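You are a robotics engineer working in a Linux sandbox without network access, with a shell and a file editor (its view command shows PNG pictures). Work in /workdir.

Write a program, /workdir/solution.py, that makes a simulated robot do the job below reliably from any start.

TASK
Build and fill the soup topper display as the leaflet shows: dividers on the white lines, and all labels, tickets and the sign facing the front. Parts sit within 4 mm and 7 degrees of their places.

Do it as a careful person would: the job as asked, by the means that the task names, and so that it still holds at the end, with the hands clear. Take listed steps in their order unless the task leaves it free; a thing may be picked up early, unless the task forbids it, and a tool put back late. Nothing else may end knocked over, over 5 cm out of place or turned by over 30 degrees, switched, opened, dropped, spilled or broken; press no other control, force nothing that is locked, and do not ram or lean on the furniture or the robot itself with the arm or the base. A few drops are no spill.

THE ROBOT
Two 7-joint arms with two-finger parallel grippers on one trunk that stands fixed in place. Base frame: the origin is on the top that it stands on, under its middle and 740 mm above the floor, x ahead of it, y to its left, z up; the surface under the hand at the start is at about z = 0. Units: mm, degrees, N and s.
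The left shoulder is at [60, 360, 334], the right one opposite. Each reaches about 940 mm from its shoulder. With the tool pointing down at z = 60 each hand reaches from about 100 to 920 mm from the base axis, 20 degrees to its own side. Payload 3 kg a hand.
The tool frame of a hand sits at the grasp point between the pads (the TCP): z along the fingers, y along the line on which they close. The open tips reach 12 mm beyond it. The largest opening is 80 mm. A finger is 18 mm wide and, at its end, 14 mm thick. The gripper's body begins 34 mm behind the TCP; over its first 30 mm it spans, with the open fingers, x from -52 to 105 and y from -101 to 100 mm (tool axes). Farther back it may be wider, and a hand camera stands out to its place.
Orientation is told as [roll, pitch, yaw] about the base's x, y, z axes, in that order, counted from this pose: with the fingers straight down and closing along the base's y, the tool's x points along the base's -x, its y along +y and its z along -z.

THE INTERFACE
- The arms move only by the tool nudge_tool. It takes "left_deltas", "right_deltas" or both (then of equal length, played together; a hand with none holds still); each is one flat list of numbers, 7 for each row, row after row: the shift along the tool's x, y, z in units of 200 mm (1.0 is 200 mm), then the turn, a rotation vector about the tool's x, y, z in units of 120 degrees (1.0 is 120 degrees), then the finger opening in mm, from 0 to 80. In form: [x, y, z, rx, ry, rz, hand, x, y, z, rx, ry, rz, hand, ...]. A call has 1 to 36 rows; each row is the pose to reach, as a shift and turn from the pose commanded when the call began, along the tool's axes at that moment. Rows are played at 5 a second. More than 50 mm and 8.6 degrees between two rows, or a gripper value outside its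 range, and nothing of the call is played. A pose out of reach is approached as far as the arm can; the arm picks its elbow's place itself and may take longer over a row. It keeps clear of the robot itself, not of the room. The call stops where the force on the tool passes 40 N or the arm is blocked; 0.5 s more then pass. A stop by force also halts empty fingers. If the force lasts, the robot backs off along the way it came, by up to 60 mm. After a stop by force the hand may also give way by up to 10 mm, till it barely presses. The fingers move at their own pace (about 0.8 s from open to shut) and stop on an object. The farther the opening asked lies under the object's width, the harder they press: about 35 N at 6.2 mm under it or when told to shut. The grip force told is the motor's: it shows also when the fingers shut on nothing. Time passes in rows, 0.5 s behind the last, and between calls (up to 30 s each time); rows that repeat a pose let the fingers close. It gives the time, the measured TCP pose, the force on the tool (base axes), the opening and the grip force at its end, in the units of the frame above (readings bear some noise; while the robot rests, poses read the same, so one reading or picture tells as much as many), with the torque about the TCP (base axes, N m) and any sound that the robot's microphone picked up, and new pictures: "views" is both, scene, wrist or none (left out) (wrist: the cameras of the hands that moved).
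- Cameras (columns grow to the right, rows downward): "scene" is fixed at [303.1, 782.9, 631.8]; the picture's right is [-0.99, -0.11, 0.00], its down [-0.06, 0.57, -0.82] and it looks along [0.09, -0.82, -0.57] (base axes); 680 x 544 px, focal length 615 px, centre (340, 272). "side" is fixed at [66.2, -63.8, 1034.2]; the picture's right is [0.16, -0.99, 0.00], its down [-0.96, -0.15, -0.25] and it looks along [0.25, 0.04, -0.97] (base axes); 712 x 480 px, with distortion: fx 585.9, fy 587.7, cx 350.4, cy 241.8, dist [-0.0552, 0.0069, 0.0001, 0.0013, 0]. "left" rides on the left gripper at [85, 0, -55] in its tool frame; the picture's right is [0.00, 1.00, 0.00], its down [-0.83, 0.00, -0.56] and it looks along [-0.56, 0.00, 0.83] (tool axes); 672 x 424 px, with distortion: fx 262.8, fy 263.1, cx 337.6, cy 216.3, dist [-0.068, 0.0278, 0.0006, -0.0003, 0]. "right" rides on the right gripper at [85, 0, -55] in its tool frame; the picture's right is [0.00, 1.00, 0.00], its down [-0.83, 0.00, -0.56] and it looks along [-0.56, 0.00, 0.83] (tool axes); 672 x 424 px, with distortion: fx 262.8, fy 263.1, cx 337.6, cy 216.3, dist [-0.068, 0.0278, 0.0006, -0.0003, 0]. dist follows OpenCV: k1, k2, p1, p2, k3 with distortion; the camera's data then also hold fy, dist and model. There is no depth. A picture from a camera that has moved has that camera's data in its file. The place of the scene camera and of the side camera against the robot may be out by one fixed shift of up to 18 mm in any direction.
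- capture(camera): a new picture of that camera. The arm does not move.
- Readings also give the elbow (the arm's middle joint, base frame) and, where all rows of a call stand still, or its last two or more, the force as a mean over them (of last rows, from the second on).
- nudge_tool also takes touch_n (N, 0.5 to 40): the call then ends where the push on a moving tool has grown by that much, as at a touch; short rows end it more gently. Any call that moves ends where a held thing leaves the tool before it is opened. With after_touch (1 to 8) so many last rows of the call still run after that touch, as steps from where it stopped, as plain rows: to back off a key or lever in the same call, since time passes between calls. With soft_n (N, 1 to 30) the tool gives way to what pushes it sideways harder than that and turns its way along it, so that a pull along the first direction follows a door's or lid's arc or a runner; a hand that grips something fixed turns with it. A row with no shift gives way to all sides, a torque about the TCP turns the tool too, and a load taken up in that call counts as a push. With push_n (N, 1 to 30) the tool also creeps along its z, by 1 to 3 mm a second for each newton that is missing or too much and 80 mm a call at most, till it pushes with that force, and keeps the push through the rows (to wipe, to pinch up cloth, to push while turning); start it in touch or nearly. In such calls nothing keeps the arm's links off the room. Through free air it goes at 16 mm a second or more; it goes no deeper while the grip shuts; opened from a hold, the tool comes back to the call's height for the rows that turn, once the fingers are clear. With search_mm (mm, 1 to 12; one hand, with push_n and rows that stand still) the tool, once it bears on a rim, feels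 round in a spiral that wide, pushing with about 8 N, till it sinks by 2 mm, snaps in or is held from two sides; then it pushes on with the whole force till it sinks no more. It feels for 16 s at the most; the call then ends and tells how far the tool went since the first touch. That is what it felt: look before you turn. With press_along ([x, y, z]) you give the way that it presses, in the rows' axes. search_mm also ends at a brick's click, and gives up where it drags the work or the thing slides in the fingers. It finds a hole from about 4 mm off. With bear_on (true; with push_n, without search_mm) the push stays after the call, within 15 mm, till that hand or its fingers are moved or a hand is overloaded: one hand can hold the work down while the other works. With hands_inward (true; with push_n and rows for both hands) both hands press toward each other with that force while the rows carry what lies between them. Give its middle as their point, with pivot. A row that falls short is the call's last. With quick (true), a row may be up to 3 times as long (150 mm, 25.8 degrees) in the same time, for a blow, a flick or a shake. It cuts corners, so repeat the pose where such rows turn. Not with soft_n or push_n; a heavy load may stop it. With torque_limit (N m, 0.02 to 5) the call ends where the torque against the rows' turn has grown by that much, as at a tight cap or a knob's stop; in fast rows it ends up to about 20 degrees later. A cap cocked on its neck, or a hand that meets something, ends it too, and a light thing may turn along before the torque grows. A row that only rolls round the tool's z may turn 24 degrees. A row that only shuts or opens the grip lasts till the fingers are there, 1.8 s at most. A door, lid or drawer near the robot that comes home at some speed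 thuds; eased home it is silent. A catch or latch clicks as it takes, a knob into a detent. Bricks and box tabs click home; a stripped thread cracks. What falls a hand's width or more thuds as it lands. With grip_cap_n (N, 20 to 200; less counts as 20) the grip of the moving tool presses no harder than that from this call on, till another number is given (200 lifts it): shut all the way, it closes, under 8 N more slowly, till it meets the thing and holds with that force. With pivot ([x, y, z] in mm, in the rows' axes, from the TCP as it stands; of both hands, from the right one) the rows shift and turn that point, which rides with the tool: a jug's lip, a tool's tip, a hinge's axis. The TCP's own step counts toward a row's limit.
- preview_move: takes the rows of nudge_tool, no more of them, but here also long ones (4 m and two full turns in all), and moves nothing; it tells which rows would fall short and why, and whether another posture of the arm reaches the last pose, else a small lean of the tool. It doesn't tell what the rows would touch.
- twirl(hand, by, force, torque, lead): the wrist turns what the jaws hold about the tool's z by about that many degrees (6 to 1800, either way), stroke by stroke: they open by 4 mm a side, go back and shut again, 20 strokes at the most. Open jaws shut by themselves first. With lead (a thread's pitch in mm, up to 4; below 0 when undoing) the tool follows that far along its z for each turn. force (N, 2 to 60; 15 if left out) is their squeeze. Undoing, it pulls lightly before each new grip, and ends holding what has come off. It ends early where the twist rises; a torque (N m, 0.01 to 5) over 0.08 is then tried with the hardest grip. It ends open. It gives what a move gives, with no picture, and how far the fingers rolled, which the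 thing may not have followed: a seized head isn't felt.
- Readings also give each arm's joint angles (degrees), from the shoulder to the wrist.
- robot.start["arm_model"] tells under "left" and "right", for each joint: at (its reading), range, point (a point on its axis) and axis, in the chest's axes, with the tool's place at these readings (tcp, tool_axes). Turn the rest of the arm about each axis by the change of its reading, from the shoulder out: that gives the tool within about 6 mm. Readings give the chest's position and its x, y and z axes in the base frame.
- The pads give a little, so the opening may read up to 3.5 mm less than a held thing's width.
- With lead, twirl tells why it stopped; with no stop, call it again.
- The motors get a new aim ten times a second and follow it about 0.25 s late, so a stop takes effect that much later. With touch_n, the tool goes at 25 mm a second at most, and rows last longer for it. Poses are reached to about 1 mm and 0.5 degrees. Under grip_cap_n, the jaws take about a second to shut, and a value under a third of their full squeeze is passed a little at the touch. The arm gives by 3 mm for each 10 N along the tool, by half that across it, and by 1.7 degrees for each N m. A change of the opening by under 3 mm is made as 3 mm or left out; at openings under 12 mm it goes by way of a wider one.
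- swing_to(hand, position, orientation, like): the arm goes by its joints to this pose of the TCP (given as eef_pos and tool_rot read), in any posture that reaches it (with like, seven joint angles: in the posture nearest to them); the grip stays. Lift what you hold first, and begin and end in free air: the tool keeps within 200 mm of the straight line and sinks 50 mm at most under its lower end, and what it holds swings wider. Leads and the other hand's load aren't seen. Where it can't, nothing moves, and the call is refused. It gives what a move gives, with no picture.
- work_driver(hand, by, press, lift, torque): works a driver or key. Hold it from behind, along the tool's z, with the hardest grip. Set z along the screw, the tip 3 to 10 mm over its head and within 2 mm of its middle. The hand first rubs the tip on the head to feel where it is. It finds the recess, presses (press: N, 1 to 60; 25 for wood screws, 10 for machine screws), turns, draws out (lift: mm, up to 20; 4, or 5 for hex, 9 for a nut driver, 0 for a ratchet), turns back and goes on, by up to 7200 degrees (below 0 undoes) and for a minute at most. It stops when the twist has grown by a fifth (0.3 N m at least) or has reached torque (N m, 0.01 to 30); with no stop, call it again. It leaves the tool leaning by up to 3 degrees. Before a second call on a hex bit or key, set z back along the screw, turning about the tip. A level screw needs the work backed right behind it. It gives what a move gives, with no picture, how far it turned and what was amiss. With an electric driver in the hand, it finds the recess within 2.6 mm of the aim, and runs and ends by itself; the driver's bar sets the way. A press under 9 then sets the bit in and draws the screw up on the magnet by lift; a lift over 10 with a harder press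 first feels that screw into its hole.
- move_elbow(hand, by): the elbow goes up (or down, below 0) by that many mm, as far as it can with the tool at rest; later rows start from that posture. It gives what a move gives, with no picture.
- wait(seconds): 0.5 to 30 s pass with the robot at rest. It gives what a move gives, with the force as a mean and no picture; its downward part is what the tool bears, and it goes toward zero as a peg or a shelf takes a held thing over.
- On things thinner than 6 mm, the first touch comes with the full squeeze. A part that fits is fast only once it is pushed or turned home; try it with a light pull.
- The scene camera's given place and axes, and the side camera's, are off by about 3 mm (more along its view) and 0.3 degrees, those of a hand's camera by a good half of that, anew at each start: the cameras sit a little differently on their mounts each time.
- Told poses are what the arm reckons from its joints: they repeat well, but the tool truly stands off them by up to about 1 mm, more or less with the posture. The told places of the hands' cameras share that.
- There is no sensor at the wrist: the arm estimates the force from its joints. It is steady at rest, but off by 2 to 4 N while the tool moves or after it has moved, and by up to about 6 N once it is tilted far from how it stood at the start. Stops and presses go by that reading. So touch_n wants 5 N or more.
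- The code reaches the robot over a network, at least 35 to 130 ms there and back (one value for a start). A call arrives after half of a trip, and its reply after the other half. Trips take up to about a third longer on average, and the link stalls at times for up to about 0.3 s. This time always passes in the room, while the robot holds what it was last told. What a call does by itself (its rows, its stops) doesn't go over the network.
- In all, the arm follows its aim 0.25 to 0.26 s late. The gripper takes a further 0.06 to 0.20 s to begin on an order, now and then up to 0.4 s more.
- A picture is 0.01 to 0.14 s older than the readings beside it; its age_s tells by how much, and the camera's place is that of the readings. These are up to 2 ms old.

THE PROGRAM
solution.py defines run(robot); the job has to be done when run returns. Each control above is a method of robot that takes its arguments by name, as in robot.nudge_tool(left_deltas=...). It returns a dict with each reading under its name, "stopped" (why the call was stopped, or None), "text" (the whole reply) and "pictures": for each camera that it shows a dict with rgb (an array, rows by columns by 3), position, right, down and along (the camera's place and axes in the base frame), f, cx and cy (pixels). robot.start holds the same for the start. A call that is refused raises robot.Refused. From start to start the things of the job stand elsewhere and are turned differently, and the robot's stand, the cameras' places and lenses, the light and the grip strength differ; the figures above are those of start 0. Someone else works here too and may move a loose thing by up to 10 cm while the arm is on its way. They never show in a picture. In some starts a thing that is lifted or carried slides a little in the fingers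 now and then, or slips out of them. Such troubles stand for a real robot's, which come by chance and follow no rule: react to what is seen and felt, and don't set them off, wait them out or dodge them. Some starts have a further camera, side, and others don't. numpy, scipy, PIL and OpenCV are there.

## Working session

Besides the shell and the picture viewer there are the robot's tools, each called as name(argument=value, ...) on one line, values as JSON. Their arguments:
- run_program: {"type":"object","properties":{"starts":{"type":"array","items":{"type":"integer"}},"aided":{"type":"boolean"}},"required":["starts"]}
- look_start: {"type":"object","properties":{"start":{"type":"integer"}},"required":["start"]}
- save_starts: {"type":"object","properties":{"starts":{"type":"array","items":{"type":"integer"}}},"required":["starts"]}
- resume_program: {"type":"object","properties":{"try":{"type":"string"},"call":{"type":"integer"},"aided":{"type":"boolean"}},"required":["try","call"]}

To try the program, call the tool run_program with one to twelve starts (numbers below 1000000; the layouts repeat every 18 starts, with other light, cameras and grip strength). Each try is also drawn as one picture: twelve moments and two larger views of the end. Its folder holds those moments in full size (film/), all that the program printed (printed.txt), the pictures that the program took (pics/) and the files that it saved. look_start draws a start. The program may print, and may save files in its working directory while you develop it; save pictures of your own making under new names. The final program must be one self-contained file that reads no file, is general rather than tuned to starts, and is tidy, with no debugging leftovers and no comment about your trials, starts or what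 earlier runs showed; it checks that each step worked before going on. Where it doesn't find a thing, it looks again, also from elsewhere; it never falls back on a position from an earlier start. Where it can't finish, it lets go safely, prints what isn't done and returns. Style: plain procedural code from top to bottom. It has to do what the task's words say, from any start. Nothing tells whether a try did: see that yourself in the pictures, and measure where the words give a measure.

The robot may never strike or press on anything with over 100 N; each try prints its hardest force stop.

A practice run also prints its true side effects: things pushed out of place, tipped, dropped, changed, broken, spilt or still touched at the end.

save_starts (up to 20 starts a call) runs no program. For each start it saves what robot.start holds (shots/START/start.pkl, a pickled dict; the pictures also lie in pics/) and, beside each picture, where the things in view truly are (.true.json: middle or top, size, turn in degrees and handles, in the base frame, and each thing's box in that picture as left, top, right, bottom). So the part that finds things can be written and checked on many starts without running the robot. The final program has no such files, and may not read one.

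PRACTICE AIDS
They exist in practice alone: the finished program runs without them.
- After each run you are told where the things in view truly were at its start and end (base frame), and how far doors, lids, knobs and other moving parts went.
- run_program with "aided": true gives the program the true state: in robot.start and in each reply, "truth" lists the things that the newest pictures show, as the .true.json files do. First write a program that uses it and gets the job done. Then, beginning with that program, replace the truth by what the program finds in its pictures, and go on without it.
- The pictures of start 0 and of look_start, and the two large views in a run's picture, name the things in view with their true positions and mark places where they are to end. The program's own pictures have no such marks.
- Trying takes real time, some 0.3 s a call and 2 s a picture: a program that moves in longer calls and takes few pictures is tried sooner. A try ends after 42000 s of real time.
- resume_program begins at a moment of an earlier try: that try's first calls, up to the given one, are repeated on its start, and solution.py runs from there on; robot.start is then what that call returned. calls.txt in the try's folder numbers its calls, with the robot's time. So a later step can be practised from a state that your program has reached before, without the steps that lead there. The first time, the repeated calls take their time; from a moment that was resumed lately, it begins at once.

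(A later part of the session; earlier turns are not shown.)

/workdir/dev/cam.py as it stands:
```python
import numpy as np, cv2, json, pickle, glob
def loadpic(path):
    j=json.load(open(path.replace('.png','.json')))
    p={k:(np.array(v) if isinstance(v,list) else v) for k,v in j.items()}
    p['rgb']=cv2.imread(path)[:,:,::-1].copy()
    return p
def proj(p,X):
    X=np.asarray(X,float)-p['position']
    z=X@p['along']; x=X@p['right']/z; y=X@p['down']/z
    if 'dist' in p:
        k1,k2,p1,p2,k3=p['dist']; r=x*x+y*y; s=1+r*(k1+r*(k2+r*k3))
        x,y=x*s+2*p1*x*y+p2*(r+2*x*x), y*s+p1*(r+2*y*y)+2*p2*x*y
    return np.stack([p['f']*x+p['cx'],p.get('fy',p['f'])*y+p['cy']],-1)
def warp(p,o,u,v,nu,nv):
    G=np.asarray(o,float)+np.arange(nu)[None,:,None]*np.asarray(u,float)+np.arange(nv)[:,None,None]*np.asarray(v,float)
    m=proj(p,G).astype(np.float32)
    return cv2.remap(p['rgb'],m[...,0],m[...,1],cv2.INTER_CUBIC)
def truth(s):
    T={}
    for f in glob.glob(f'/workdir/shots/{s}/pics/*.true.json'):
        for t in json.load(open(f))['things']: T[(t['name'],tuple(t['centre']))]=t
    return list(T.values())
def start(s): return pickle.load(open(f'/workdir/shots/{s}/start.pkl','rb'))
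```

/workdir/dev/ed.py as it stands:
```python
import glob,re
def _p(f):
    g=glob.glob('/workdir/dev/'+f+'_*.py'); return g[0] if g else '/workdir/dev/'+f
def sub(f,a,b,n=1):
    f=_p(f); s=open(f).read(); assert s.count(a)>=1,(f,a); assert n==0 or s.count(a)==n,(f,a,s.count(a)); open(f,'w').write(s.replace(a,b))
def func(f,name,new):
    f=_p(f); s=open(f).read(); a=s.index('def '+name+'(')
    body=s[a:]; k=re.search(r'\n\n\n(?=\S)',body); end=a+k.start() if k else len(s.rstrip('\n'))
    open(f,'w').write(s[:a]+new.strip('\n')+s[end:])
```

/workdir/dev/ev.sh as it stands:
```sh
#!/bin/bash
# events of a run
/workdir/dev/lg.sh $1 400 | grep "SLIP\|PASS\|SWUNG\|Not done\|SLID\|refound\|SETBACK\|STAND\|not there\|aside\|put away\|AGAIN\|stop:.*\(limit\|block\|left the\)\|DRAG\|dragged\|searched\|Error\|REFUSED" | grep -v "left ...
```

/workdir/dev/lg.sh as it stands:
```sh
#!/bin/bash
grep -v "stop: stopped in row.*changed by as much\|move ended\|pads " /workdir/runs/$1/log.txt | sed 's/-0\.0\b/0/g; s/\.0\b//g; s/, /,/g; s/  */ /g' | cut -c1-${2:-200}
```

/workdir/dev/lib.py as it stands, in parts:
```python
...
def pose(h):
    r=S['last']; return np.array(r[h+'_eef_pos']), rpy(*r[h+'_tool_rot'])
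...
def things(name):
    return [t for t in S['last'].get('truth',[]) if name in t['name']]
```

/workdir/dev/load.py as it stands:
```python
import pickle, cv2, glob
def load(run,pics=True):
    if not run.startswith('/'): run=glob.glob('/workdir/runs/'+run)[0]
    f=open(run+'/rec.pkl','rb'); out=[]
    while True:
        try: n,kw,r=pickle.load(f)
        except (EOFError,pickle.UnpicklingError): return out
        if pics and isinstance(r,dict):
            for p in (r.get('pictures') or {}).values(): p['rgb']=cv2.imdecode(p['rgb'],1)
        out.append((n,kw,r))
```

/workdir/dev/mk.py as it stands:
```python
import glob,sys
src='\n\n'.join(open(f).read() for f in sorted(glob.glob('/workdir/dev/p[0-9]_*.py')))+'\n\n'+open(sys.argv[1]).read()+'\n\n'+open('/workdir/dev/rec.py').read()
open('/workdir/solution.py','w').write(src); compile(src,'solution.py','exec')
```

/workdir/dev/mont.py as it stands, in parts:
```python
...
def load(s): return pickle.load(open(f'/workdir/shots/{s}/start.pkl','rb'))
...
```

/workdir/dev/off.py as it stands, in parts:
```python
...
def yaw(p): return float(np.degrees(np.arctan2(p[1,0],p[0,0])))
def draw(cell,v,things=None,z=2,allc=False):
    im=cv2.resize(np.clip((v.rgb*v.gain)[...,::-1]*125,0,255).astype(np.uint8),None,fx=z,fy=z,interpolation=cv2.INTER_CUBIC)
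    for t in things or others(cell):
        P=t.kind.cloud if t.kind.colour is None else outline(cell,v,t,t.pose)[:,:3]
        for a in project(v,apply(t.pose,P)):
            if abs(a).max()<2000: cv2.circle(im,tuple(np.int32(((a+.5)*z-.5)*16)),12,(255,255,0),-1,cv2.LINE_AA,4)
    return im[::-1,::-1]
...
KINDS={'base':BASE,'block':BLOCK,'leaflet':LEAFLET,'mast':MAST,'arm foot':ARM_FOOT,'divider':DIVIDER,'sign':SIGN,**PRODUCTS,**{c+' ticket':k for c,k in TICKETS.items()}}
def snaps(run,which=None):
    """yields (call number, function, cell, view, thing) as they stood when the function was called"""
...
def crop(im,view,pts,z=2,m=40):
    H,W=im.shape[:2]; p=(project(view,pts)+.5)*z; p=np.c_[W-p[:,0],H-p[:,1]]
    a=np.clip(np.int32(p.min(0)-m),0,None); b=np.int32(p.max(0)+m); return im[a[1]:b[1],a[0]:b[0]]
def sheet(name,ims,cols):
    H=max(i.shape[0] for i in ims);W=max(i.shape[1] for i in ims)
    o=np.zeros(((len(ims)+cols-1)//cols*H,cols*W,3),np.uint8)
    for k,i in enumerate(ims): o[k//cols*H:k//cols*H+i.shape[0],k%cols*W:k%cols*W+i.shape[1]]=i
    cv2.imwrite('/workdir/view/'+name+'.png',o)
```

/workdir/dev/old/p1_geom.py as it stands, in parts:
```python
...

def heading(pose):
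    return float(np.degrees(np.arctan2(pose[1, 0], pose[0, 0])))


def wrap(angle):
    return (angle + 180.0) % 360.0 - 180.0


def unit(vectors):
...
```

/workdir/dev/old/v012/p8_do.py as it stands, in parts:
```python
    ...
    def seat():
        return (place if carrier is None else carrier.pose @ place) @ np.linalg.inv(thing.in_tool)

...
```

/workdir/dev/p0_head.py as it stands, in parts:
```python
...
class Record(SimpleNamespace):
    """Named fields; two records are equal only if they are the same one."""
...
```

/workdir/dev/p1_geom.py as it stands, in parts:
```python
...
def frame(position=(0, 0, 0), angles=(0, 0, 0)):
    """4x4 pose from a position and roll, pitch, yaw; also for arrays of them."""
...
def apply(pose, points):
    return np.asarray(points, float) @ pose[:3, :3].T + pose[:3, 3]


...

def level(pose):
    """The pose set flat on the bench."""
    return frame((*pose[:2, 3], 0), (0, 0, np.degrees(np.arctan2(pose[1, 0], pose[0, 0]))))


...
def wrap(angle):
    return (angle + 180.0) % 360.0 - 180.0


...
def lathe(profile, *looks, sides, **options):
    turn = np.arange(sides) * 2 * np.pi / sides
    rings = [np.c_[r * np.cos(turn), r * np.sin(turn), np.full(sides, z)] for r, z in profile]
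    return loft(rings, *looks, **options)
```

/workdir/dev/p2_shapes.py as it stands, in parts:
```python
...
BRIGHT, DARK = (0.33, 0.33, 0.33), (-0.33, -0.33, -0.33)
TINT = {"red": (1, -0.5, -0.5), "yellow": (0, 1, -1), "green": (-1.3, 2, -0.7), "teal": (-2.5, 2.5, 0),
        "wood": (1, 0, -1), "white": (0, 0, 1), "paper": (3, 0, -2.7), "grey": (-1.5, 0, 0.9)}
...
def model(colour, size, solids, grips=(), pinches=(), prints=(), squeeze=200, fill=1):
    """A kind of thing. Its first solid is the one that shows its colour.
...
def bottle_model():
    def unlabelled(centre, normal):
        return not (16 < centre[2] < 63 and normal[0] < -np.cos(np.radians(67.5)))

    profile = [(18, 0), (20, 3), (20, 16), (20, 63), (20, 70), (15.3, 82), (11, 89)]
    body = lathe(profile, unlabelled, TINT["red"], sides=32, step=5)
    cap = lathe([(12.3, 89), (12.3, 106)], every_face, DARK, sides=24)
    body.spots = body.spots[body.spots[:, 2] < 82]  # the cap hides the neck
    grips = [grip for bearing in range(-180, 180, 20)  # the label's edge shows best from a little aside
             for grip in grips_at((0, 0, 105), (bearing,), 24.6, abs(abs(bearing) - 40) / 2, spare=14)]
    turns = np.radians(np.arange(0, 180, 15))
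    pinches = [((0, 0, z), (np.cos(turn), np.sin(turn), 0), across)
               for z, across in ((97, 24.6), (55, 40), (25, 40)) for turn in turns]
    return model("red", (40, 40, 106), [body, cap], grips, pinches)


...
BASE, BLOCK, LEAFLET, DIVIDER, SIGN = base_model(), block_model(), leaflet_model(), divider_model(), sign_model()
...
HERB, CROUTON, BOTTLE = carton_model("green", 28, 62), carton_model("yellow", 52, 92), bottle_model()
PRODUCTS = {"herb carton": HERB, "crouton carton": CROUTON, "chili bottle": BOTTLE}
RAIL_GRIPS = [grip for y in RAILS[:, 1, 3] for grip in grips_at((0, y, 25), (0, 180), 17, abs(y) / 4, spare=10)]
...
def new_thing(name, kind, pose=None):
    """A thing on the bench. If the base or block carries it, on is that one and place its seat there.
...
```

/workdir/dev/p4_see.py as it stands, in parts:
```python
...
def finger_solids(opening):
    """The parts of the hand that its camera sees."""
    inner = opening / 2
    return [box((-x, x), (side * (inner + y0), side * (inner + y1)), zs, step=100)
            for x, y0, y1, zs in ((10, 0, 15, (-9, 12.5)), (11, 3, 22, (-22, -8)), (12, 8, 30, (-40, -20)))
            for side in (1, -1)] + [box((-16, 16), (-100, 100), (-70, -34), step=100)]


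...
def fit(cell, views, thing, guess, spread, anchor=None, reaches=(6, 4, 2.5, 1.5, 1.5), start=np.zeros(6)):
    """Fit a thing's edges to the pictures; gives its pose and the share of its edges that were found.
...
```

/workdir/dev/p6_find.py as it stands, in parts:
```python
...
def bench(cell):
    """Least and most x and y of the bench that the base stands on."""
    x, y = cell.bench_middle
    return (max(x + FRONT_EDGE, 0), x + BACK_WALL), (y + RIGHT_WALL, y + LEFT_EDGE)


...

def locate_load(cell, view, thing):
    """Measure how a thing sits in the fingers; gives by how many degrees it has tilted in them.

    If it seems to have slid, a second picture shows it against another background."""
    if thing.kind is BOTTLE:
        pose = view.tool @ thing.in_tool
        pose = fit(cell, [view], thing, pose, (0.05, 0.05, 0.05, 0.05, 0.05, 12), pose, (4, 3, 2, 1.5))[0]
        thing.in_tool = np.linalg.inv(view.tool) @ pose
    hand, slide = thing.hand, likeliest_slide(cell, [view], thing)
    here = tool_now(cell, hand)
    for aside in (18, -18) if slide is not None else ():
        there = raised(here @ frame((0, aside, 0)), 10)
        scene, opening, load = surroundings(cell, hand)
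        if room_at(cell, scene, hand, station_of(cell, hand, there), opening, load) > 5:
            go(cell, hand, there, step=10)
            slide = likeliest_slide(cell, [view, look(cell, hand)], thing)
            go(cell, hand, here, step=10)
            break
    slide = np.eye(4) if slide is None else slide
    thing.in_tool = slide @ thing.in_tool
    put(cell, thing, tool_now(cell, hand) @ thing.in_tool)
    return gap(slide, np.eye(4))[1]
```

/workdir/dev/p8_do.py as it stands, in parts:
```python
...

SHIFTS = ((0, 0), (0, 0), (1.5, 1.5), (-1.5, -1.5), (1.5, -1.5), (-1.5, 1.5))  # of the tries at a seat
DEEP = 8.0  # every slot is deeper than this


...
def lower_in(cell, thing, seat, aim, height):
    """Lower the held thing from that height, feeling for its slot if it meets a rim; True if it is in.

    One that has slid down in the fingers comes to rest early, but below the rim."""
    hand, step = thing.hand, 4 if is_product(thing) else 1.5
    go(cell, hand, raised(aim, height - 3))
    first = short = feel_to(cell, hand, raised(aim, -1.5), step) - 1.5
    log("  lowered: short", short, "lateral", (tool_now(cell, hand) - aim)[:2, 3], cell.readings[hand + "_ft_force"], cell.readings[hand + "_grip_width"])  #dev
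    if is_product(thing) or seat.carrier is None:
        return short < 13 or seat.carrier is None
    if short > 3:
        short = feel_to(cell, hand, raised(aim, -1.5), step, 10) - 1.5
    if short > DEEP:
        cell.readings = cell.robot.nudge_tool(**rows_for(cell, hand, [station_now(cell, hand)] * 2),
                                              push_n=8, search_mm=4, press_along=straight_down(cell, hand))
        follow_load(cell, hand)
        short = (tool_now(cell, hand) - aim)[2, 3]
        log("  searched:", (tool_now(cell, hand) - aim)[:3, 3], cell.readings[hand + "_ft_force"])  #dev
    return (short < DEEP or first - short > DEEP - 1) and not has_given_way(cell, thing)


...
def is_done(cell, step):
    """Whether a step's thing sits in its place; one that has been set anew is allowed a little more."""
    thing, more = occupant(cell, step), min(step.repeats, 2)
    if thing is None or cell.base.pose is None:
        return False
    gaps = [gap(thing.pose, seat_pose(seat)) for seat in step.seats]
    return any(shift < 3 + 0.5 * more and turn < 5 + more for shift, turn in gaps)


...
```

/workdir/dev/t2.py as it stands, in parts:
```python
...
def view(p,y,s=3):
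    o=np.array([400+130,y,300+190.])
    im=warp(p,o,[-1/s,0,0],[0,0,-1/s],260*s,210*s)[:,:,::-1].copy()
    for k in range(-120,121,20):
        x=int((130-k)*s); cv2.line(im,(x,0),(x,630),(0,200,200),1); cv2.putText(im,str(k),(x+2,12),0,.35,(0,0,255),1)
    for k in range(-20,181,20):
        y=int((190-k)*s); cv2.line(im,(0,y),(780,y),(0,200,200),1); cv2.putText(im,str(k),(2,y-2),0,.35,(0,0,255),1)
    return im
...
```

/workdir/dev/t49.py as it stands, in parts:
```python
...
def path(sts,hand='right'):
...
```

```bash
cd /workdir/dev && for r in 022_start19 022_start23 022_start24 023_start26 023_start27; do ./lg.sh $r 150 | grep -B9 "AGAIN" | grep "\] chili\|held chili\|\] green\|AGAIN" | tail -5 | sed 's/support/s/; s/match/m/; s/chili bottle/b/'; echo; done; ./lg.sh 023_start30 150 | sed -n '/^\[2[4-9]\]/,/^\[37\]/p' | cut -c1-140; ./lg.sh 023_start30 150 | grep -B7 "fingers missed"; grep -B6 "left hand was stopped" ../runs/022_start24/log.txt | cut -c1-220
```

```text
[404] b [396.5,56.6,11.6] -6 s 0.65 m 0.99 941 ERR [0.4,-0.2,-0.4] -9 tilt 0.3/0
[411] b [442.3,55.4,11.2] -1.2 s 0.72 m 0.98 832 ERR [1.4,-0.5,-0.8] 0.8 tilt 1/0
[411] b [398.4,56.2,10.8] 4.9 s 0.69 m 0.93 1131 ERR [1.5,-0.4,-1.3] 1.9 tilt 1.1/0
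[411] STEP b [-21.5,48] 552.1 AGAIN

[434] held b ERR [-0.8,-0.8,0] -2.7 tilt 0.1/0
[440] b [346.6,6,11.1] -6.2 s 0.68 m 0.71 970 ERR [-0.5,0,-0.9] -9.2 tilt 0.1/0
[446] b [392,3.8,10.5] -1.4 s 0.75 m 0.98 836 ERR [0.3,-0.8,-1.5] 0.6 tilt 0.9/0
[446] b [348.4,5.4,10.2] 5.5 s 0.71 m 0.93 1109 ERR [0.6,-0.4,-1.8] 2.5 tilt 0.8/0
[446] STEP b [-21.5,48] 609.9 AGAIN

[615] b [348.9,4.9,11.1] -5.9 s 0.61 m 0.93 1177 ERR [0.9,-0.6,-0.9] -8.9 tilt 1.3/0
[615] b [392.1,5.1,11.2] 0.1 s 0.75 m 0.98 847 ERR [1.6,-0.8,-0.8] 3.1 tilt 0.6/0
[615] STEP b [-21.5,48] 752.3 AGAIN

[508] STEP b [-21.5,48] 672.6 AGAIN
[527] b [395.4,57.6,10.8] -2.5 s 0.72 m 0.93 1188 ERR [0,1.4,-1.2] -4.5 tilt 0.5/0
[535] b [442.6,55.5,10.6] -0.3 s 0.73 m 0.97 819 ERR [0.7,-0.3,-1.4] 0.7 tilt 0.9/0
[535] b [396.4,56.1,10.4] 3.8 s 0.64 m 0.93 1114 ERR [0.5,0.1,-1.6] 1.8 tilt 1/0
[535] STEP b [21.5,48] 712.9 AGAIN

[178] green ticket [340,-44.5,11.7] 0.8 s 0.84 m 0.91 543 ERR [0.1,0.5,-0.4] 0.8 tilt 5.3/5
[185] STEP green ticket [-79,-54] 277.1 AGAIN

[27] base [417.3,8.2,-1.1] -0.2 support 0.84 swell -0.00
[27] held divider ERR [-0.8,0.4,0.2] 0.2 tilt 0.2/0
[27] off aim [-1,1,1.1,0.2,-0.2,0.5]
[29] base [417.3,8.3,-0.9] -0.2 support 0.84 swell -0.05
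[29] held divider ERR [0.2,-0.3,0.2] -0.3 tilt 0.2/0
[29] off aim [-0.8,0.5,-0.2,0.2,-0.1,-0.1]
[31] lowered: short 10.1 lateral [0.2,0.1] [-1.2,0.9,1.4] 2.9
[33] searched: [-2.4,-2.1,10.3] [3.7,-3.4,6.9]
[34] SETBACK the right hand was stopped
[36] put away divider [344.6,214.1,9.9] 6.9
[37] unwound [24,17,28,129,-30,33,-101] [52,14,1,130,-17,30,-110] [50,14,3,130,-18,30,-110] room 30
[389] preview: 9 left hand would fall short: row 8 (row 8: the arm would meet the robot's body; short by 19 mm and 0 degrees; no clear posture reaches
[390] preview: 9 left hand would fall short: row 8 (row 8: the arm would meet the robot's body; short by 19 mm and 0 degrees; no clear posture reaches
[390] try crouton carton left [236.5,-346.3,84,0,10,-15.1] [395,-0.3,94.7,-0.1,9.9,1] width 52 cost 99.5 room 7.6
[390] arm cannot follow left [310.6,-103,210.8] [-57,-18,115,126,29,54,36] 175.8
[391] arm cannot follow left [310.6,-103,210.8] [-57,-18,115,126,29,54,36] 175.8
[395] crouton carton [235.2,-346.9,0] -14.8 support 1.00 match 0.96 9657 ERR [0.2,0.1,0] 0.2 tilt 0/0
[397] text: left hand out of reach,approached as far as the arm can: row 7 (row 7: the arm would meet the robot's body; short by 3 mm and 0 degrees)
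[398] SETBACK the fingers missed the crouton carton
[466]    preview: 9 left hand would fall short: row 7, 8, 9 (row 7: the arm would meet the robot's body; short by 8.0 mm and 0.0 degrees; no clear posture reaches the last pose from here; it
[467]    preview: 9 left hand would fall short: row 7, 8, 9 (row 7: the arm would meet the robot's body; short by 8.0 mm and 0.0 degrees; no clear posture reaches the last pose from here; it
[467]   try crouton carton left [170.3, -226.8, 84.0, 0.0, 20.0, -9.7] [347.0, -48.5, 95.2, -0.1, 19.8, -0.0] width 52 cost 74.0 room 6.7
[472]     crouton carton [169.9, -227.7, -0.0] -10.2 support 0.97 match 0.89 7876 ERR [0.9, -0.7, -0.0] -0.2 tilt 0.0/0
[473]    text: left hand out of reach, approached as far as the arm can: row 2 (row 2: the arm would meet the robot's body; short by 5.0 mm and 0.0 degrees)
[473]    move ended left 4.5 0.4 [169.9, -227.7, 108.0, -0.0, 20.0, -10.2] [36.2, 39.4, 41.9, 109.4, -9.2, 49.5, 69.4] [-0.4, -0.2, 1.0]
[473] SETBACK the left hand was stopped
```

```bash
cd /workdir/dev && cat > t58.py <<'E'
from off import *
import off,glob,pickle,os
if not os.path.exists('bot.pkl'):
  out=[]
  for f in sorted(glob.glob('/workdir/runs/02[123]*/rec.pkl')):
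    run=f.split('/')[-2]; last=None
    for n,fn,cell,v,t in snaps(run,'locate_load'):
        if t.kind is BOTTLE and (last is None or n-last>6):
            last=n; c=apply(v.tool@t.in_tool,t.kind.middle); T=[x for x in cell.robot.truth if 'chili' in x['name']]
            if T: out.append(dict(run=run,n=n,truth=min(T,key=lambda x:np.linalg.norm(x['centre']-c)),k=cell.things.index(t),things=[(o.name,o.pose,o.hand,o.in_tool,o.grip and vars(o.grip)) for o in cell.things],view={k:x for k,x in vars(v).items() if k!='fingers'}))
  pickle.dump(out,open('bot.pkl','wb'))
ims=[]; rows=[]
for o in pickle.load(open('bot.pkl','rb')):
    cell=Record(things=[new_thing(t[0],KINDS[t[0]],t[1]) for t in o['things']],robot=Record(truth=None)); cell.base,cell.block,cell.leaflet=cell.things[:3]
    for th,t in zip(cell.things,o['things']): th.hand,th.in_tool,th.grip=t[2],t[3],t[4] and Record(**t[4])
    v=Record(**o['view']); v.fingers=finger_solids(v.opening); v.evidence={}; t=cell.things[o['k']]; p0=v.tool@t.in_tool
    E=lambda p:wrap(yaw(p)-o['truth']['yaw']-90); eye=np.linalg.inv(p0)@v.camera[:,3]; b=np.degrees(np.arctan2(-eye[1],-eye[0]))
    p1=fit(cell,[v],t,p0,(0.05,0.05,0.05,0.05,0.05,12),p0,(4,3,2,1.5))[0]; s=fit.swell
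    p2=fit(cell,[v],t,p0,(.5,.5,.5,.3,.3,12),p0,(4,3,2,1.5))[0]
    rows.append((b,E(p0),E(p1),E(p2),s)); t.pose=p1
    if len(ims)<8: ims.append(crop(draw(cell,v,[t],2),v,apply(p1,t.kind.cloud),2,10))
rows=np.array(sorted(rows)); print(np.round(rows,1).tolist()); print(np.sqrt((rows[:,1:4]**2).mean(0)))
sheet('a',ims[:6],6)
E
python3 t58.py | sed 's/, /,/g; s/\.0\b//g'
```

```text
[[-61.2,2.6,3,1.8,-0.4],[-60.9,1.8,0.3,1.1,0.4],[-60.6,2.8,1.9,1.6,-0.3],[-60.5,3.4,5.3,1.5,-1],[-60.5,3,2,1.3,-0.1],[-60.2,2,2.7,1.5,-0.2],[-60.2,2.4,1,0.8,-0],[-60.1,3.1,0.7,1.3,-0.1],[-60.1,2.9,1.9,1.4,-0.4],[-60,2.7,1.3,1.4,-0.3],[-59.7,2.3,0.7,0.7,-0.1],[-59.5,2.4,1.3,1.7,-0.1],[-41.2,1.8,0.5,-0.7,-0.1],[-40.3,1.2,0.7,-0.2,-0.4],[-40.3,2.2,-0.6,-0.7,0.3],[-40.2,2.7,2.3,0.8,-0.4],[-40.2,2.7,0.8,0.6,-0.1],[-40.1,1.9,-0.9,-0.7,-0.2],[-39.5,2.9,1.8,0.1,-0.1],[-38.8,3.5,2.4,1.4,-0.2],[-38.2,-4.9,0.6,0.6,-0],[38.7,-1.9,-1.9,-0.5,-0.2],[39.4,-2.8,-4.5,-0,-0.7],[39.5,-2.2,-1.6,0,-0.1],[40,-2.4,-3.3,0,-0.6],[40,0.7,-1.8,0.8,0.3],[40.2,4,-2.6,-1.2,-0.1],[58.9,-2.3,-2.3,-1.3,-0.4],[59.7,-2.2,-3.3,-1.8,-0.3],[60.1,-2.1,-3,-1.2,-0.1],[60.4,-2.9,-2.4,-1.2,-0.4],[60.9,-3,-3.2,-1.1,-0.3],[60.9,-3,-3.8,-1.9,-0.4],[60.9,-2.3,-2.5,-1.8,-0.5],[81,-3.7,-2.1,-2.1,-0.3]]
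[2.69978208 2.34473404 1.19467615]
```

View /workdir/view/a.png

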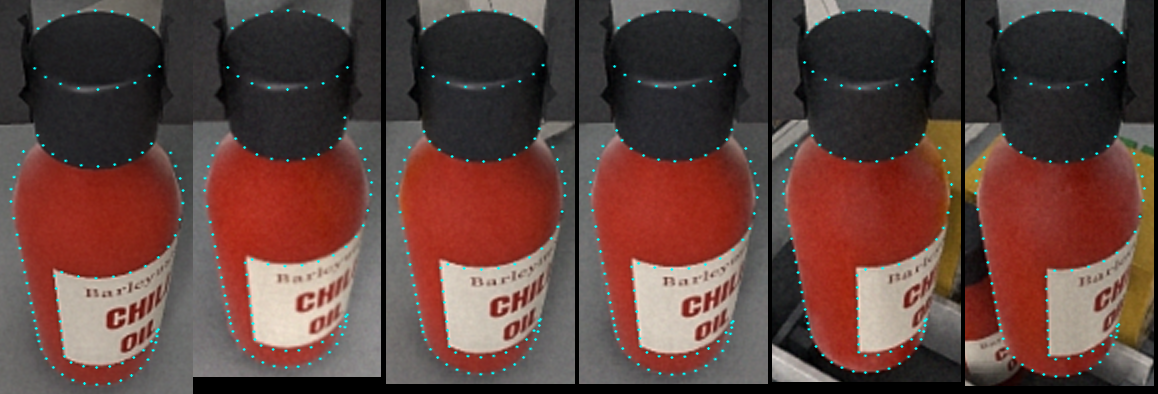

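```bash
cd /workdir/dev && cat > t59.py <<'E'
from off import *
import off,pickle
D=pickle.load(open('bot.pkl','rb'))
def bm(sides,k,r,top):
    half=360/sides*k
    un=lambda c,n: not (16<c[2]<top and n[0]<-np.cos(np.radians(half)))
    body=lathe([(r-2,0),(r,3),(r,16),(r,top),(r,70),(15.3,82),(11,89)],un,TINT['red'],sides=sides,step=5)
    return model('red',(40,40,106),[body,lathe([(12.3,89),(12.3,106)],every_face,DARK,sides=24)])
for sides,k,r,top in ((32,6,20,63),(38,7,20,63),(42,8,20,63),(32,6,19.6,63),(38,7,19.6,63),(42,8,19.6,63),(38,7,19.3,63)):
  K=bm(sides,k,r,top); rows=[]
  for o in D:
    cell=Record(things=[new_thing(t[0],KINDS[t[0]],t[1]) for t in o['things']],robot=Record(truth=None)); cell.base,cell.block,cell.leaflet=cell.things[:3]
    for th,t in zip(cell.things,o['things']): th.hand,th.in_tool=t[2],t[3]
    v=Record(**o['view']); v.fingers=finger_solids(v.opening); t=cell.things[o['k']]; t.kind=K; p0=v.tool@t.in_tool
    E=lambda p:wrap(yaw(p)-o['truth']['yaw']-90); eye=np.linalg.inv(p0)@v.camera[:,3]; b=np.degrees(np.arctan2(-eye[1],-eye[0]))
    p2,s=fit(cell,[v],t,p0,(.5,.5,.5,.3,.3,12),p0,(4,3,2,1.5)); rows.append((E(p2)*np.sign(b),s,fit.swell))
  rows=np.array(rows); print(sides,r,np.round(rows.mean(0),2),np.round(rows[:,0].std(),2))
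E
python3 t59.py
```

```text
32 20 [-0.87  0.7   0.17] 0.82
38 20 [0.34 0.71 0.19] 0.87
42 20 [-1.94  0.72  0.2 ] 0.86
32 19.6 [-0.45  0.73  0.34] 1.04
38 19.6 [0.77 0.74 0.35] 1.05
42 19.6 [-1.46  0.75  0.36] 1.09
38 19.3 [1.11 0.75 0.43] 1.17
```

```bash
cd /workdir/dev && cat > e8.py <<'E'
from ed import *
sub('p2','np.radians(67.5)','np.radians(66.3)'); sub('p2','sides=32, step=5','sides=38, step=5')
sub('p6','''        pose = fit(cell, [view], thing, pose, (0.05, 0.05, 0.05, 0.05, 0.05, 12), pose, (4, 3, 2, 1.5))[0]
        thing.in_tool = np.linalg.inv(view.tool) @ pose
''','''        change = np.linalg.inv(pose) @ fit(cell, [view], thing, pose, (0.5, 0.5, 0.5, 0.3, 0.3, 12), pose, (4, 3, 2, 1.5))[0]
        thing.in_tool = thing.in_tool @ frame(angles=(0, 0, heading(change)))
''')
sub('p1','''def level(pose):
    """The pose set flat on the bench."""
    return frame((*pose[:2, 3], 0), (0, 0, np.degrees(np.arctan2(pose[1, 0], pose[0, 0]))))
''','''def heading(pose):
    return np.degrees(np.arctan2(pose[1, 0], pose[0, 0]))


def level(pose):
    """The pose set flat on the bench."""
    return frame((*pose[:2, 3], 0), (0, 0, heading(pose)))
''')
sub('p8','turn < 5 + more','turn < 6.3 + more')
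sub('p8','DEEP = 8.0  # every slot is deeper than this','')
sub('p8','# of the tries at a seat\n\n','# of the tries at a seat\n')
sub('p8','''    if short > DEEP:
''','''    rim = 24 if thing.kind is SIGN else 13.5 if thing.kind is DIVIDER and seat.carrier is cell.base else 8
    if short > rim:
''')
sub('p8','(short < DEEP or first - short > DEEP - 1)','(short < rim or first - short > 7)')
E
python3 e8.py && sed -i 's/^P_DROP=.*/P_DROP=0.3; SEED=2/' exp_drop.py && python3 mk.py exp_drop.py && python3 dry.py 7 | tail -1; sed -n 1,6p p8_do.py
```

```text
7 Rdiv/0 0s
# ---------------------------------------------------------------- picking up and setting down

SHIFTS = ((0, 0), (0, 0), (1.5, 1.5), (-1.5, -1.5), (1.5, -1.5), (-1.5, 1.5))  # of the tries at a seat


def grasp(cell, hand, thing, grip, pose):Traceback (most recent call last):
  File "/workdir/dev/dry.py", line 79, in <module>
    try: off.run(R)
         ~~~~~~~^^^
  File "/workdir/dev/p8_do.py", line 427, in run
    work(cell, steps)
    ~~~~^^^^^^^^^^^^^
  File "/workdir/dev/p8_do.py", line 373, in work
    do_step(cell, steps, step)
    ~~~~~~~^^^^^^^^^^^^^^^^^^^
  File "/workdir/dev/p8_do.py", line 356, in do_step
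    if not bring(cell, things, step.seats):
           ~~~~~^^^^^^^^^^^^^^^^^^^^^^^^^^
  File "/workdir/dev/p8_do.py", line 228, in bring
    return pays and make_room(cell, blocked) or carry_out(cell, plan)
                                                ~~~~~~~~~^^^^^^^^^^^^
  File "/workdir/dev/p8_do.py", line 220, in carry_out
    set_down(cell, plan.thing, plan.seat)
    ~~~~~~~~^^^^^^^^^^^^^^^^^^^^^^^^^^^^^
  File "/workdir/dev/p8_do.py", line 147, in set_down
    aim = line_up(cell, thing, seat, height, shift)
  File "/workdir/dev/p8_do.py", line 98, in line_up
    if locate_load(cell, view, thing) > 3.5 and is_product(thing) and seat.carrier is cell.base:
       ^^^^^^^^^^^^^^^^^^^^^^^^^^^^^^^^^^^^
TypeError: '>' not supported between instances of 'NoneType' and 'float'
```

run_program(starts=[36,38,39,43], aided=true)

```text
start 36: the program ran to its end; ended at 303 s after 428 calls; force stops 1, the hardest at 40 N; side effects: none; picture: runs/024_start36/film.png
truly, at the start (base frame, mm): lane divider middle [386.0, 326.0, 29.0], turned -103.0 degrees; lane divider middle [376.0, 285.0, 29.0], turned -103.0 degrees; lane divider middle [366.0, 245.0, 29.0], turned -103.0 degrees; lane divider middle [356.0, 204.0, 29.0], turned -103.0 degrees; header sign middle [469.0, 242.0, 83.0], turned -103.0 degrees; herb salt carton middle [168.0, -29.0, 31.0], turned -150.0 degrees; herb salt carton middle [475.0, -167.0, 31.0], turned 131.0 degrees; green price ticket middle [276.0, 288.0, 30.0], turned -103.0 degrees; crouton carton middle [248.0, -295.0, 46.0], turned 62.0 degrees; crouton carton middle [300.0, -197.0, 46.0], turned 105.0 degrees; yellow price ticket middle [290.0, 349.0, 30.0], turned -103.0 degrees; chili oil bottle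 middle [573.0, -309.0, 53.0], turned 93.0 degrees; chili oil bottle middle [113.0, -164.0, 53.0], turned 137.0 degrees; red price ticket middle [261.0, 227.0, 30.0], turned -103.0 degrees; leaflet middle [632.0, 41.0, 133.0], turned -91.0 degrees; parts block middle [371.0, 265.0, 18.0], turned -103.0 degrees
truly, at the end (base frame, mm): lane divider middle [367.0, -64.0, 31.0], turned -90.0 degrees; lane divider middle [368.0, -28.0, 31.0], turned -90.0 degrees; lane divider middle [368.0, 32.0, 31.0], turned -90.0 degrees; lane divider middle [368.0, 80.0, 31.0], turned -90.0 degrees; header sign middle [469.0, 242.0, 83.0], turned -103.0 degrees; herb salt carton middle [168.0, -29.0, 31.0], turned -150.0 degrees; herb salt carton middle [475.0, -167.0, 31.0], turned 131.0 degrees; green price ticket middle [274.0, 136.0, 2.0], turned -21.0 degrees; crouton carton middle [248.0, -295.0, 46.0], turned 62.0 degrees; crouton carton middle [300.0, -197.0, 46.0], turned 105.0 degrees; yellow price ticket middle [290.0, 2.0, 32.0], turned -90.0 degrees; chili oil bottle middle [573.0, -309.0, 53.0], turned 93.0 degrees; chili oil bottle middle [113.0, -164.0, 53.0], turned 137.0 degrees; red price ticket middle [261.0, 226.0, 30.0], turned -103.0 degrees; leaflet middle [632.0, 41.0, 133.0], turned -91.0 degrees; display base middle [368.0, 8.0, 20.0], turned -90.0 degrees
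Not done: green ticket, red ticket, herb carton, herb carton, crouton carton, crouton carton, chili bottle, chili bottle, sign (there is no clear way for the right hand)

start 38: the program ran to its end; ended at 1259 s after 1041 calls; force stops 2, the hardest at 40 N; side effects: none; picture: runs/024_start38/film.png
truly, at the start (base frame, mm): lane divider middle [288.0, 349.0, 29.0], turned -56.0 degrees; lane divider middle [311.0, 314.0, 29.0], turned -56.0 degrees; lane divider middle [335.0, 279.0, 29.0], turned -56.0 degrees; lane divider middle [358.0, 244.0, 29.0], turned -56.0 degrees; header sign middle [407.0, 352.0, 83.0], turned -56.0 degrees; herb salt carton middle [575.0, -325.0, 31.0], turned -23.0 degrees; herb salt carton middle [211.0, -137.0, 31.0], turned -152.0 degrees; green price ticket middle [241.0, 243.0, 30.0], turned -56.0 degrees; crouton carton middle [367.0, -137.0, 46.0], turned -167.0 degrees; crouton carton middle [199.0, -235.0, 46.0], turned 144.0 degrees; yellow price ticket middle [206.0, 295.0, 30.0], turned -56.0 degrees; chili oil bottle middle [421.0, -335.0, 53.0], turned -172.0 degrees; chili oil bottle middle [319.0, -335.0, 53.0], turned -77.0 degrees; red price ticket middle [276.0, 190.0, 30.0], turned -56.0 degrees; leaflet middle [593.0, 35.0, 133.0], turned -88.0 degrees; display base middle [368.0, 8.0, 20.0], turned -90.0 degrees
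truly, at the end (base frame, mm): lane divider middle [368.0, -64.0, 31.0], turned -90.0 degrees; lane divider middle [367.0, -28.0, 31.0], turned -90.0 degrees; lane divider middle [368.0, 80.0, 31.0], turned -90.0 degrees; lane divider middle [368.0, 32.0, 31.0], turned -90.0 degrees; header sign middle [425.0, 338.0, 83.0], turned -56.0 degrees; herb salt carton middle [575.0, -325.0, 31.0], turned -23.0 degrees; herb salt carton middle [211.0, -137.0, 31.0], turned -152.0 degrees; green price ticket middle [493.0, 178.0, 2.0], turned -86.0 degrees; crouton carton middle [380.0, -211.0, 46.0], turned -135.0 degrees; crouton carton middle [199.0, -235.0, 46.0], turned 144.0 degrees; yellow price ticket middle [289.0, 2.0, 32.0], turned 90.0 degrees; chili oil bottle middle [319.0, -335.0, 53.0], turned -77.0 degrees; red price ticket middle [294.0, 176.0, 30.0], turned -56.0 degrees; drying board middle [248.0, 800.0, 20.0], turned -90.0 degrees
Not done: green ticket, red ticket, herb carton, herb carton, crouton carton, crouton carton, chili bottle, chili bottle, sign (the green ticket cannot be set down)

start 39: the program ran to its end; ended at 2506 s after 1954 calls; force stops 0; side effects: none; picture: runs/024_start39/film.png
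truly, at the start (base frame, mm): lane divider middle [286.0, 307.0, 29.0], turned -97.0 degrees; lane divider middle [282.0, 265.0, 29.0], turned -97.0 degrees; lane divider middle [277.0, 224.0, 29.0], turned -97.0 degrees; lane divider middle [272.0, 182.0, 29.0], turned -97.0 degrees; header sign middle [379.0, 233.0, 83.0], turned -97.0 degrees; herb salt carton middle [201.0, 103.0, 31.0], turned -92.0 degrees; herb salt carton middle [276.0, -152.0, 31.0], turned -47.0 degrees; green price ticket middle [182.0, 256.0, 30.0], turned -97.0 degrees; crouton carton middle [244.0, -11.0, 46.0], turned -135.0 degrees; crouton carton middle [578.0, -326.0, 46.0], turned -1.0 degrees; yellow price ticket middle [189.0, 318.0, 30.0], turned -97.0 degrees; chili oil bottle middle [470.0, -190.0, 53.0], turned -67.0 degrees; chili oil bottle middle [408.0, -356.0, 53.0], turned 51.0 degrees; red price ticket middle [174.0, 193.0, 30.0], turned -97.0 degrees; leaflet middle [652.0, 128.0, 133.0], turned -89.0 degrees; display base middle [418.0, 8.0, 20.0], turned -90.0 degrees
truly, at the end (base frame, mm): lane divider middle [419.0, -64.0, 31.0], turned -90.0 degrees; lane divider middle [417.0, -28.0, 31.0], turned -90.0 degrees; lane divider middle [417.0, 32.0, 31.0], turned -90.0 degrees; lane divider middle [417.0, 80.0, 31.0], turned -90.0 degrees; header sign middle [374.0, 239.0, 83.0], turned -96.0 degrees; herb salt carton middle [439.0, -46.0, 43.0], turned -90.0 degrees; herb salt carton middle [396.0, -45.0, 43.0], turned -90.0 degrees; green price ticket middle [340.0, -46.0, 32.0], turned -90.0 degrees; crouton carton middle [180.0, 12.0, 46.0], turned -90.0 degrees; crouton carton middle [504.0, -159.0, 20.0], turned 45.0 degrees; yellow price ticket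 middle [339.0, 2.0, 32.0], turned -90.0 degrees; chili oil bottle middle [470.0, -190.0, 53.0], turned -67.0 degrees; chili oil bottle middle [408.0, -356.0, 53.0], turned 51.0 degrees; red price ticket middle [339.0, 56.0, 32.0], turned -90.0 degrees; drying board middle [298.0, 800.0, 20.0], turned -90.0 degrees; cover plate middle [243.0, 840.0, 15.0], turned -90.0 degrees
Not done: crouton carton, crouton carton, chili bottle, chili bottle, sign (the crouton carton is not to be seen)

start 43: the program ran to its end; ended at 969 s after 639 calls; force stops 1, the hardest at 40 N; side effects: none; picture: runs/024_start43/film.png
truly, at the start (base frame, mm): lane divider middle [414.0, 301.0, 29.0], turned -103.0 degrees; lane divider middle [404.0, 260.0, 29.0], turned -103.0 degrees; lane divider middle [395.0, 219.0, 29.0], turned -103.0 degrees; lane divider middle [386.0, 178.0, 29.0], turned -103.0 degrees; header sign middle [497.0, 217.0, 83.0], turned -103.0 degrees; herb salt carton middle [544.0, -177.0, 31.0], turned -97.0 degrees; herb salt carton middle [213.0, -276.0, 31.0], turned 73.0 degrees; green price ticket middle [304.0, 261.0, 30.0], turned -103.0 degrees; crouton carton middle [246.0, -68.0, 46.0], turned -108.0 degrees; crouton carton middle [313.0, -281.0, 46.0], turned 171.0 degrees; yellow price ticket middle [318.0, 323.0, 30.0], turned -103.0 degrees; chili oil bottle middle [460.0, -260.0, 53.0], turned 49.0 degrees; chili oil bottle middle [314.0, -168.0, 53.0], turned -114.0 degrees; red price ticket middle [290.0, 200.0, 30.0], turned -103.0 degrees; leaflet middle [667.0, 87.0, 133.0], turned -88.0 degrees; parts block middle [400.0, 239.0, 18.0], turned -103.0 degrees
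truly, at the end (base frame, mm): lane divider middle [417.0, -64.0, 31.0], turned -90.0 degrees; lane divider middle [417.0, -28.0, 31.0], turned -90.0 degrees; lane divider middle [417.0, 32.0, 31.0], turned -90.0 degrees; lane divider middle [418.0, 79.0, 31.0], turned -90.0 degrees; header sign middle [498.0, 219.0, 83.0], turned -103.0 degrees; herb salt carton middle [544.0, -177.0, 31.0], turned -97.0 degrees; herb salt carton middle [213.0, -276.0, 31.0], turned 73.0 degrees; green price ticket middle [305.0, 263.0, 30.0], turned -103.0 degrees; crouton carton middle [246.0, -68.0, 46.0], turned -108.0 degrees; crouton carton middle [313.0, -281.0, 46.0], turned 171.0 degrees; yellow price ticket middle [405.0, 7.0, 14.0], turned -174.0 degrees; chili oil bottle middle [460.0, -260.0, 53.0], turned 49.0 degrees; chili oil bottle middle [314.0, -168.0, 53.0], turned -114.0 degrees; red price ticket middle [291.0, 202.0, 30.0], turned -103.0 degrees; drying board middle [298.0, 800.0, 20.0], turned -90.0 degrees
Not done: yellow ticket, green ticket, red ticket, herb carton, herb carton, crouton carton, crouton carton, chili bottle, chili bottle, sign (the right hand could not take the yellow ticket over)
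```

```bash
cd /workdir/dev && grep -n "locate_load\|sits_right\|has_given" dry.py | cut -c1-200; for s in 36 43; do echo "== $s"; ./ev.sh 024_start$s 140 | head -32; done
```

```text
62:    for n in ('locate','locate_load'): setattr(off,n,lambda *a,**kw:None)
== 36
[145] stop 14 (right hand): at 40 N 
[169] SLIP green ticket [292.8,117.3,70] 17.4
[185] refound green ticket [274.3,136.3,2.8] up [1,0,0] None ERR [0.3,0.3,0.8] 120.1 tilt 89.7/90
[185] STAND UP green ticket
[197] SETBACK there is no clear way for the right hand
[197] STAND UP green ticket
[209] SETBACK there is no clear way for the right hand
[217] STAND UP green ticket
[230] SETBACK there is no clear way for the right hand
[230] STAND UP green ticket
[242] SETBACK there is no clear way for the right hand
[242] STAND UP green ticket
[254] SETBACK there is no clear way for the right hand
[254] STAND UP green ticket
[266] SETBACK there is no clear way for the right hand
[266] STAND UP green ticket
[278] SETBACK there is no clear way for the right hand
[278] STAND UP green ticket
[290] SETBACK there is no clear way for the right hand
[290] STAND UP green ticket
[302] SETBACK there is no clear way for the right hand
[302] STAND UP green ticket
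[314] SETBACK there is no clear way for the right hand
[314] STAND UP green ticket
[326] SETBACK there is no clear way for the right hand
[326] STAND UP green ticket
[338] SETBACK there is no clear way for the right hand
[338] STAND UP green ticket
[350] SETBACK there is no clear way for the right hand
[350] STAND UP green ticket
[362] SETBACK there is no clear way for the right hand
[362] STAND UP green ticket
== 43
[140] SLIP yellow ticket [324.5,216.8,69.7] 16.6
[157] refound yellow ticket [344.1,269.8,12.3] up [-1,0,0] None ERR [-0.9,0.8,0.3] -41.3 tilt 87.6/90
[157] STAND UP yellow ticket
[162] DRAG yellow ticket right [344.1,269.8,23.5,0,0,150] [356.6,291.4,23.5,0,0,150]
[165] dragged [356.2,290.8,25.1,0,-0.1,149.9] [-2.3,-3.1,5.7]
[184] refound yellow ticket [354,286.4,12.5] up [-1,0,0] None ERR [-1,0.4,0.5] -39 tilt 87.8/90
[192] STAND UP yellow ticket
[194] DRAG yellow ticket right [354,286.4,23.7,0,0,0] [347.6,310.5,23.7,0,0,0]
[197] dragged [349.7,310.6,25.3,-0.1,0,-0.4] [2.4,-5.1,5.4]
[215] refound yellow ticket [349,308.5,12.2] up [-1,0,0] None ERR [-1,0.5,0.2] -54.3 tilt 88.2/90
[223] STAND UP yellow ticket
[228] DRAG yellow ticket left [352.6,310.5,26,0,20,30] [364.2,354,26,0,20,30]
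[231] dragged [365,353.9,26.1,-0.3,19.9,29.9] [0.1,-3,-1.4]
[260] refound yellow ticket [358.7,339.1,13.4] up [-1,0,0] None ERR [0.7,0.1,1.4] -149.9 tilt 91/90
[267] STAND UP yellow ticket
[269] DRAG yellow ticket left [362.2,341.1,26.7,0,20,30] [401.2,363.6,26.7,0,20,30]
[272] dragged [401.4,363,17.6,0.2,20.1,30.1] [-2.3,-1.3,0]
[301] refound yellow ticket [370.1,345.8,10.6] up [-0.9,-0.5,0] None ERR [0.1,0.8,0.6] -90.8 tilt 90.4/90
[308] STAND UP yellow ticket
[310] DRAG yellow ticket left [373.6,347.8,27.2,0,20,30] [396.1,386.8,27.2,0,20,30]
[313] dragged [393.7,381,14.9,-0.1,20.6,29.7] [0.8,-1.7,-0.7]
[342] refound yellow ticket [370.5,346.3,10] up [-0.9,-0.5,0] None ERR [0.5,0.3,1] -92.1 tilt 90.9/90
[349] STAND UP yellow ticket
[351] DRAG yellow ticket left [374.1,348.4,27,0,20,30] [396.6,387.3,27,0,20,30]
[354] dragged [392.2,379.9,14.7,0,20.3,30.1] [0.1,-2.4,0.5]
[383] refound yellow ticket [370.9,347.8,10.1] up [-0.9,-0.5,0] None ERR [-0.1,0.8,1.1] -91.2 tilt 90.4/90
[390] STAND UP yellow ticket
[392] DRAG yellow ticket left [374.5,349.8,26.1,0,20,30] [406.3,381.7,26.1,0,20,30]
[395] dragged [405,379.2,14.5,0,20.2,29.7] [-8.3,-9.9,11]
[424] refound yellow ticket [371.2,348.2,9.7] up [-0.9,-0.4,0] None ERR [0.2,0.2,0.7] -90 tilt 90.1/90
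[431] STAND UP yellow ticket
[433] DRAG yellow ticket left [374.8,350.3,25.9,0,20,30] [406.6,382.1,25.9,0,20,30]
```

```bash
cd /workdir/dev && sed -i "s/for n in ('locate','locate_load'): setattr(off,n,lambda \*a,\*\*kw:None)/for n in ('locate','locate_load','has_given_way'): setattr(off,n,lambda *a,**kw:0)/" dry.py; ./lg.sh 024_start36 190 | sed -n '/^\[185\] STAND/,/^\[198\]/p' | head -24; echo; ./ev.sh 024_start43 140 | sed -n '33,70p' | grep -v "STAND\|dragged" | tail -14
```

```text
[185] STAND UP green ticket
[185] try green ticket right [274.3,136.3,16.5,0,30,-21] [274.3,136.3,166.5,0,30,-21] width 40 cost 348.1 room 0.6
[186] preview: 19 right hand would fall short: row 7,8,9,10,11,12,13,14,15,16,17,18,19 (row 7: joint 2,7 at its end (1 is at the shoulder); short by 1 mm and 30 degrees; a
[187] preview: 19 right hand would fall short: row 7,8,9,10,11,12,13,14,15,16,17,18,19 (row 7: joint 2,7 at its end (1 is at the shoulder); short by 1 mm and 30 degrees; a
[188] preview: 19 right hand would fall short: row 7,8,9,10,11,12,13,14,15,16,17,18,19 (row 7: joint 2,7 at its end (1 is at the shoulder); short by 1 mm and 30 degrees; a
[189] preview: 11 right hand would fall short: row 7,8,9,10,11 (row 7: joint 2,7 at its end (1 is at the shoulder); short by 1 mm and 30 degrees; another posture of the arm reache
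[190] preview: 11 right hand would fall short: row 7,8,9,10,11 (row 7: joint 2,7 at its end (1 is at the shoulder); short by 1 mm and 30 degrees; another posture of the arm reache
[191] preview: 11 right hand would fall short: row 7,8,9,10,11 (row 7: joint 2,7 at its end (1 is at the shoulder); short by 1 mm and 30 degrees; another posture of the arm reache
[191] try green ticket left [274.3,136.3,16.5,0,30,-21] [274.3,136.3,166.5,0,30,-21] width 40 cost 379.6 room 0.6
[192] preview: 8 right hand would fall short: row 7,8 (row 7: joint 7 at its end (1 is at the shoulder); short by 35 mm and 106 degrees; another posture of the arm reaches the last p
[193] preview: 8 right hand would fall short: row 7,8 (row 7: joint 7 at its end (1 is at the shoulder); short by 35 mm and 106 degrees; another posture of the arm reaches the last p
[194] preview: 8 right hand would fall short: row 7,8 (row 7: joint 7 at its end (1 is at the shoulder); short by 36 mm and 108 degrees; another posture of the arm reaches the last p
[195] preview: 8 right hand would fall short: row 7,8 (row 7: joint 2,7 at its end (1 is at the shoulder); short by 18 mm and 82 degrees; another posture of the arm reaches the last
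[196] preview: 8 right hand would fall short: row 7,8 (row 7: joint 2,7 at its end (1 is at the shoulder); short by 18 mm and 82 degrees; another posture of the arm reaches the last
[197] preview: 8 right hand would fall short: row 7,8 (row 7: joint 2,7 at its end (1 is at the shoulder); short by 19 mm and 88 degrees; another posture of the arm reaches the last
[197] SETBACK there is no clear way for the right hand
[197] STAND UP green ticket
[197] try green ticket right [274.3,136.3,16.5,0,30,-21] [274.3,136.3,166.5,0,30,-21] width 40 cost 348.1 room 0.6
[198] preview: 19 right hand would fall short: row 7,8,9,10,11,12,13,14,15,16,17,18,19 (row 7: joint 2,7 at its end (1 is at the shoulder); short by 1 mm and 30 degrees; a

[582] SETBACK the right hand could not take the yellow ticket over
[589] PASS yellow ticket left [398,5.4,214.7,-57.4,11.8,7.5] [401.7,-6.4,224.8,37.8,-48.2,43.9]
[593] SETBACK the right hand could not take the yellow ticket over
[594] SWUNG left [33,-2,4,148,101,43,-35] [20,0,-4,123,0,55,16]
[595] SWUNG right [43,-11,-12,152,89,44,-103] [7,-12,3,144,1,47,9]
[602] PASS yellow ticket left [397.7,6.8,214.8,-57.4,12.1,7.5] [401.7,-4.8,224.6,38.6,-48.2,43.2]
[606] SETBACK the right hand could not take the yellow ticket over
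[613] PASS yellow ticket left [398.2,5.4,214.8,-57.7,11.7,7.4] [402.2,-6.1,224.7,37.9,-48.4,43.7]
[617] SETBACK the right hand could not take the yellow ticket over
[618] SWUNG left [33,-2,3,148,101,43,-36] [20,0,-4,124,0,55,16]
[619] SWUNG right [44,-11,-12,152,89,44,-104] [6,-12,4,144,1,47,9]
[626] PASS yellow ticket left [397.6,6.6,215.1,-57.6,11.8,7.4] [401.5,-5.4,225.1,38.1,-48.3,43.6]
[630] SETBACK the right hand could not take the yellow ticket over
[632] stop 10 (left hand): at 40 N 
```

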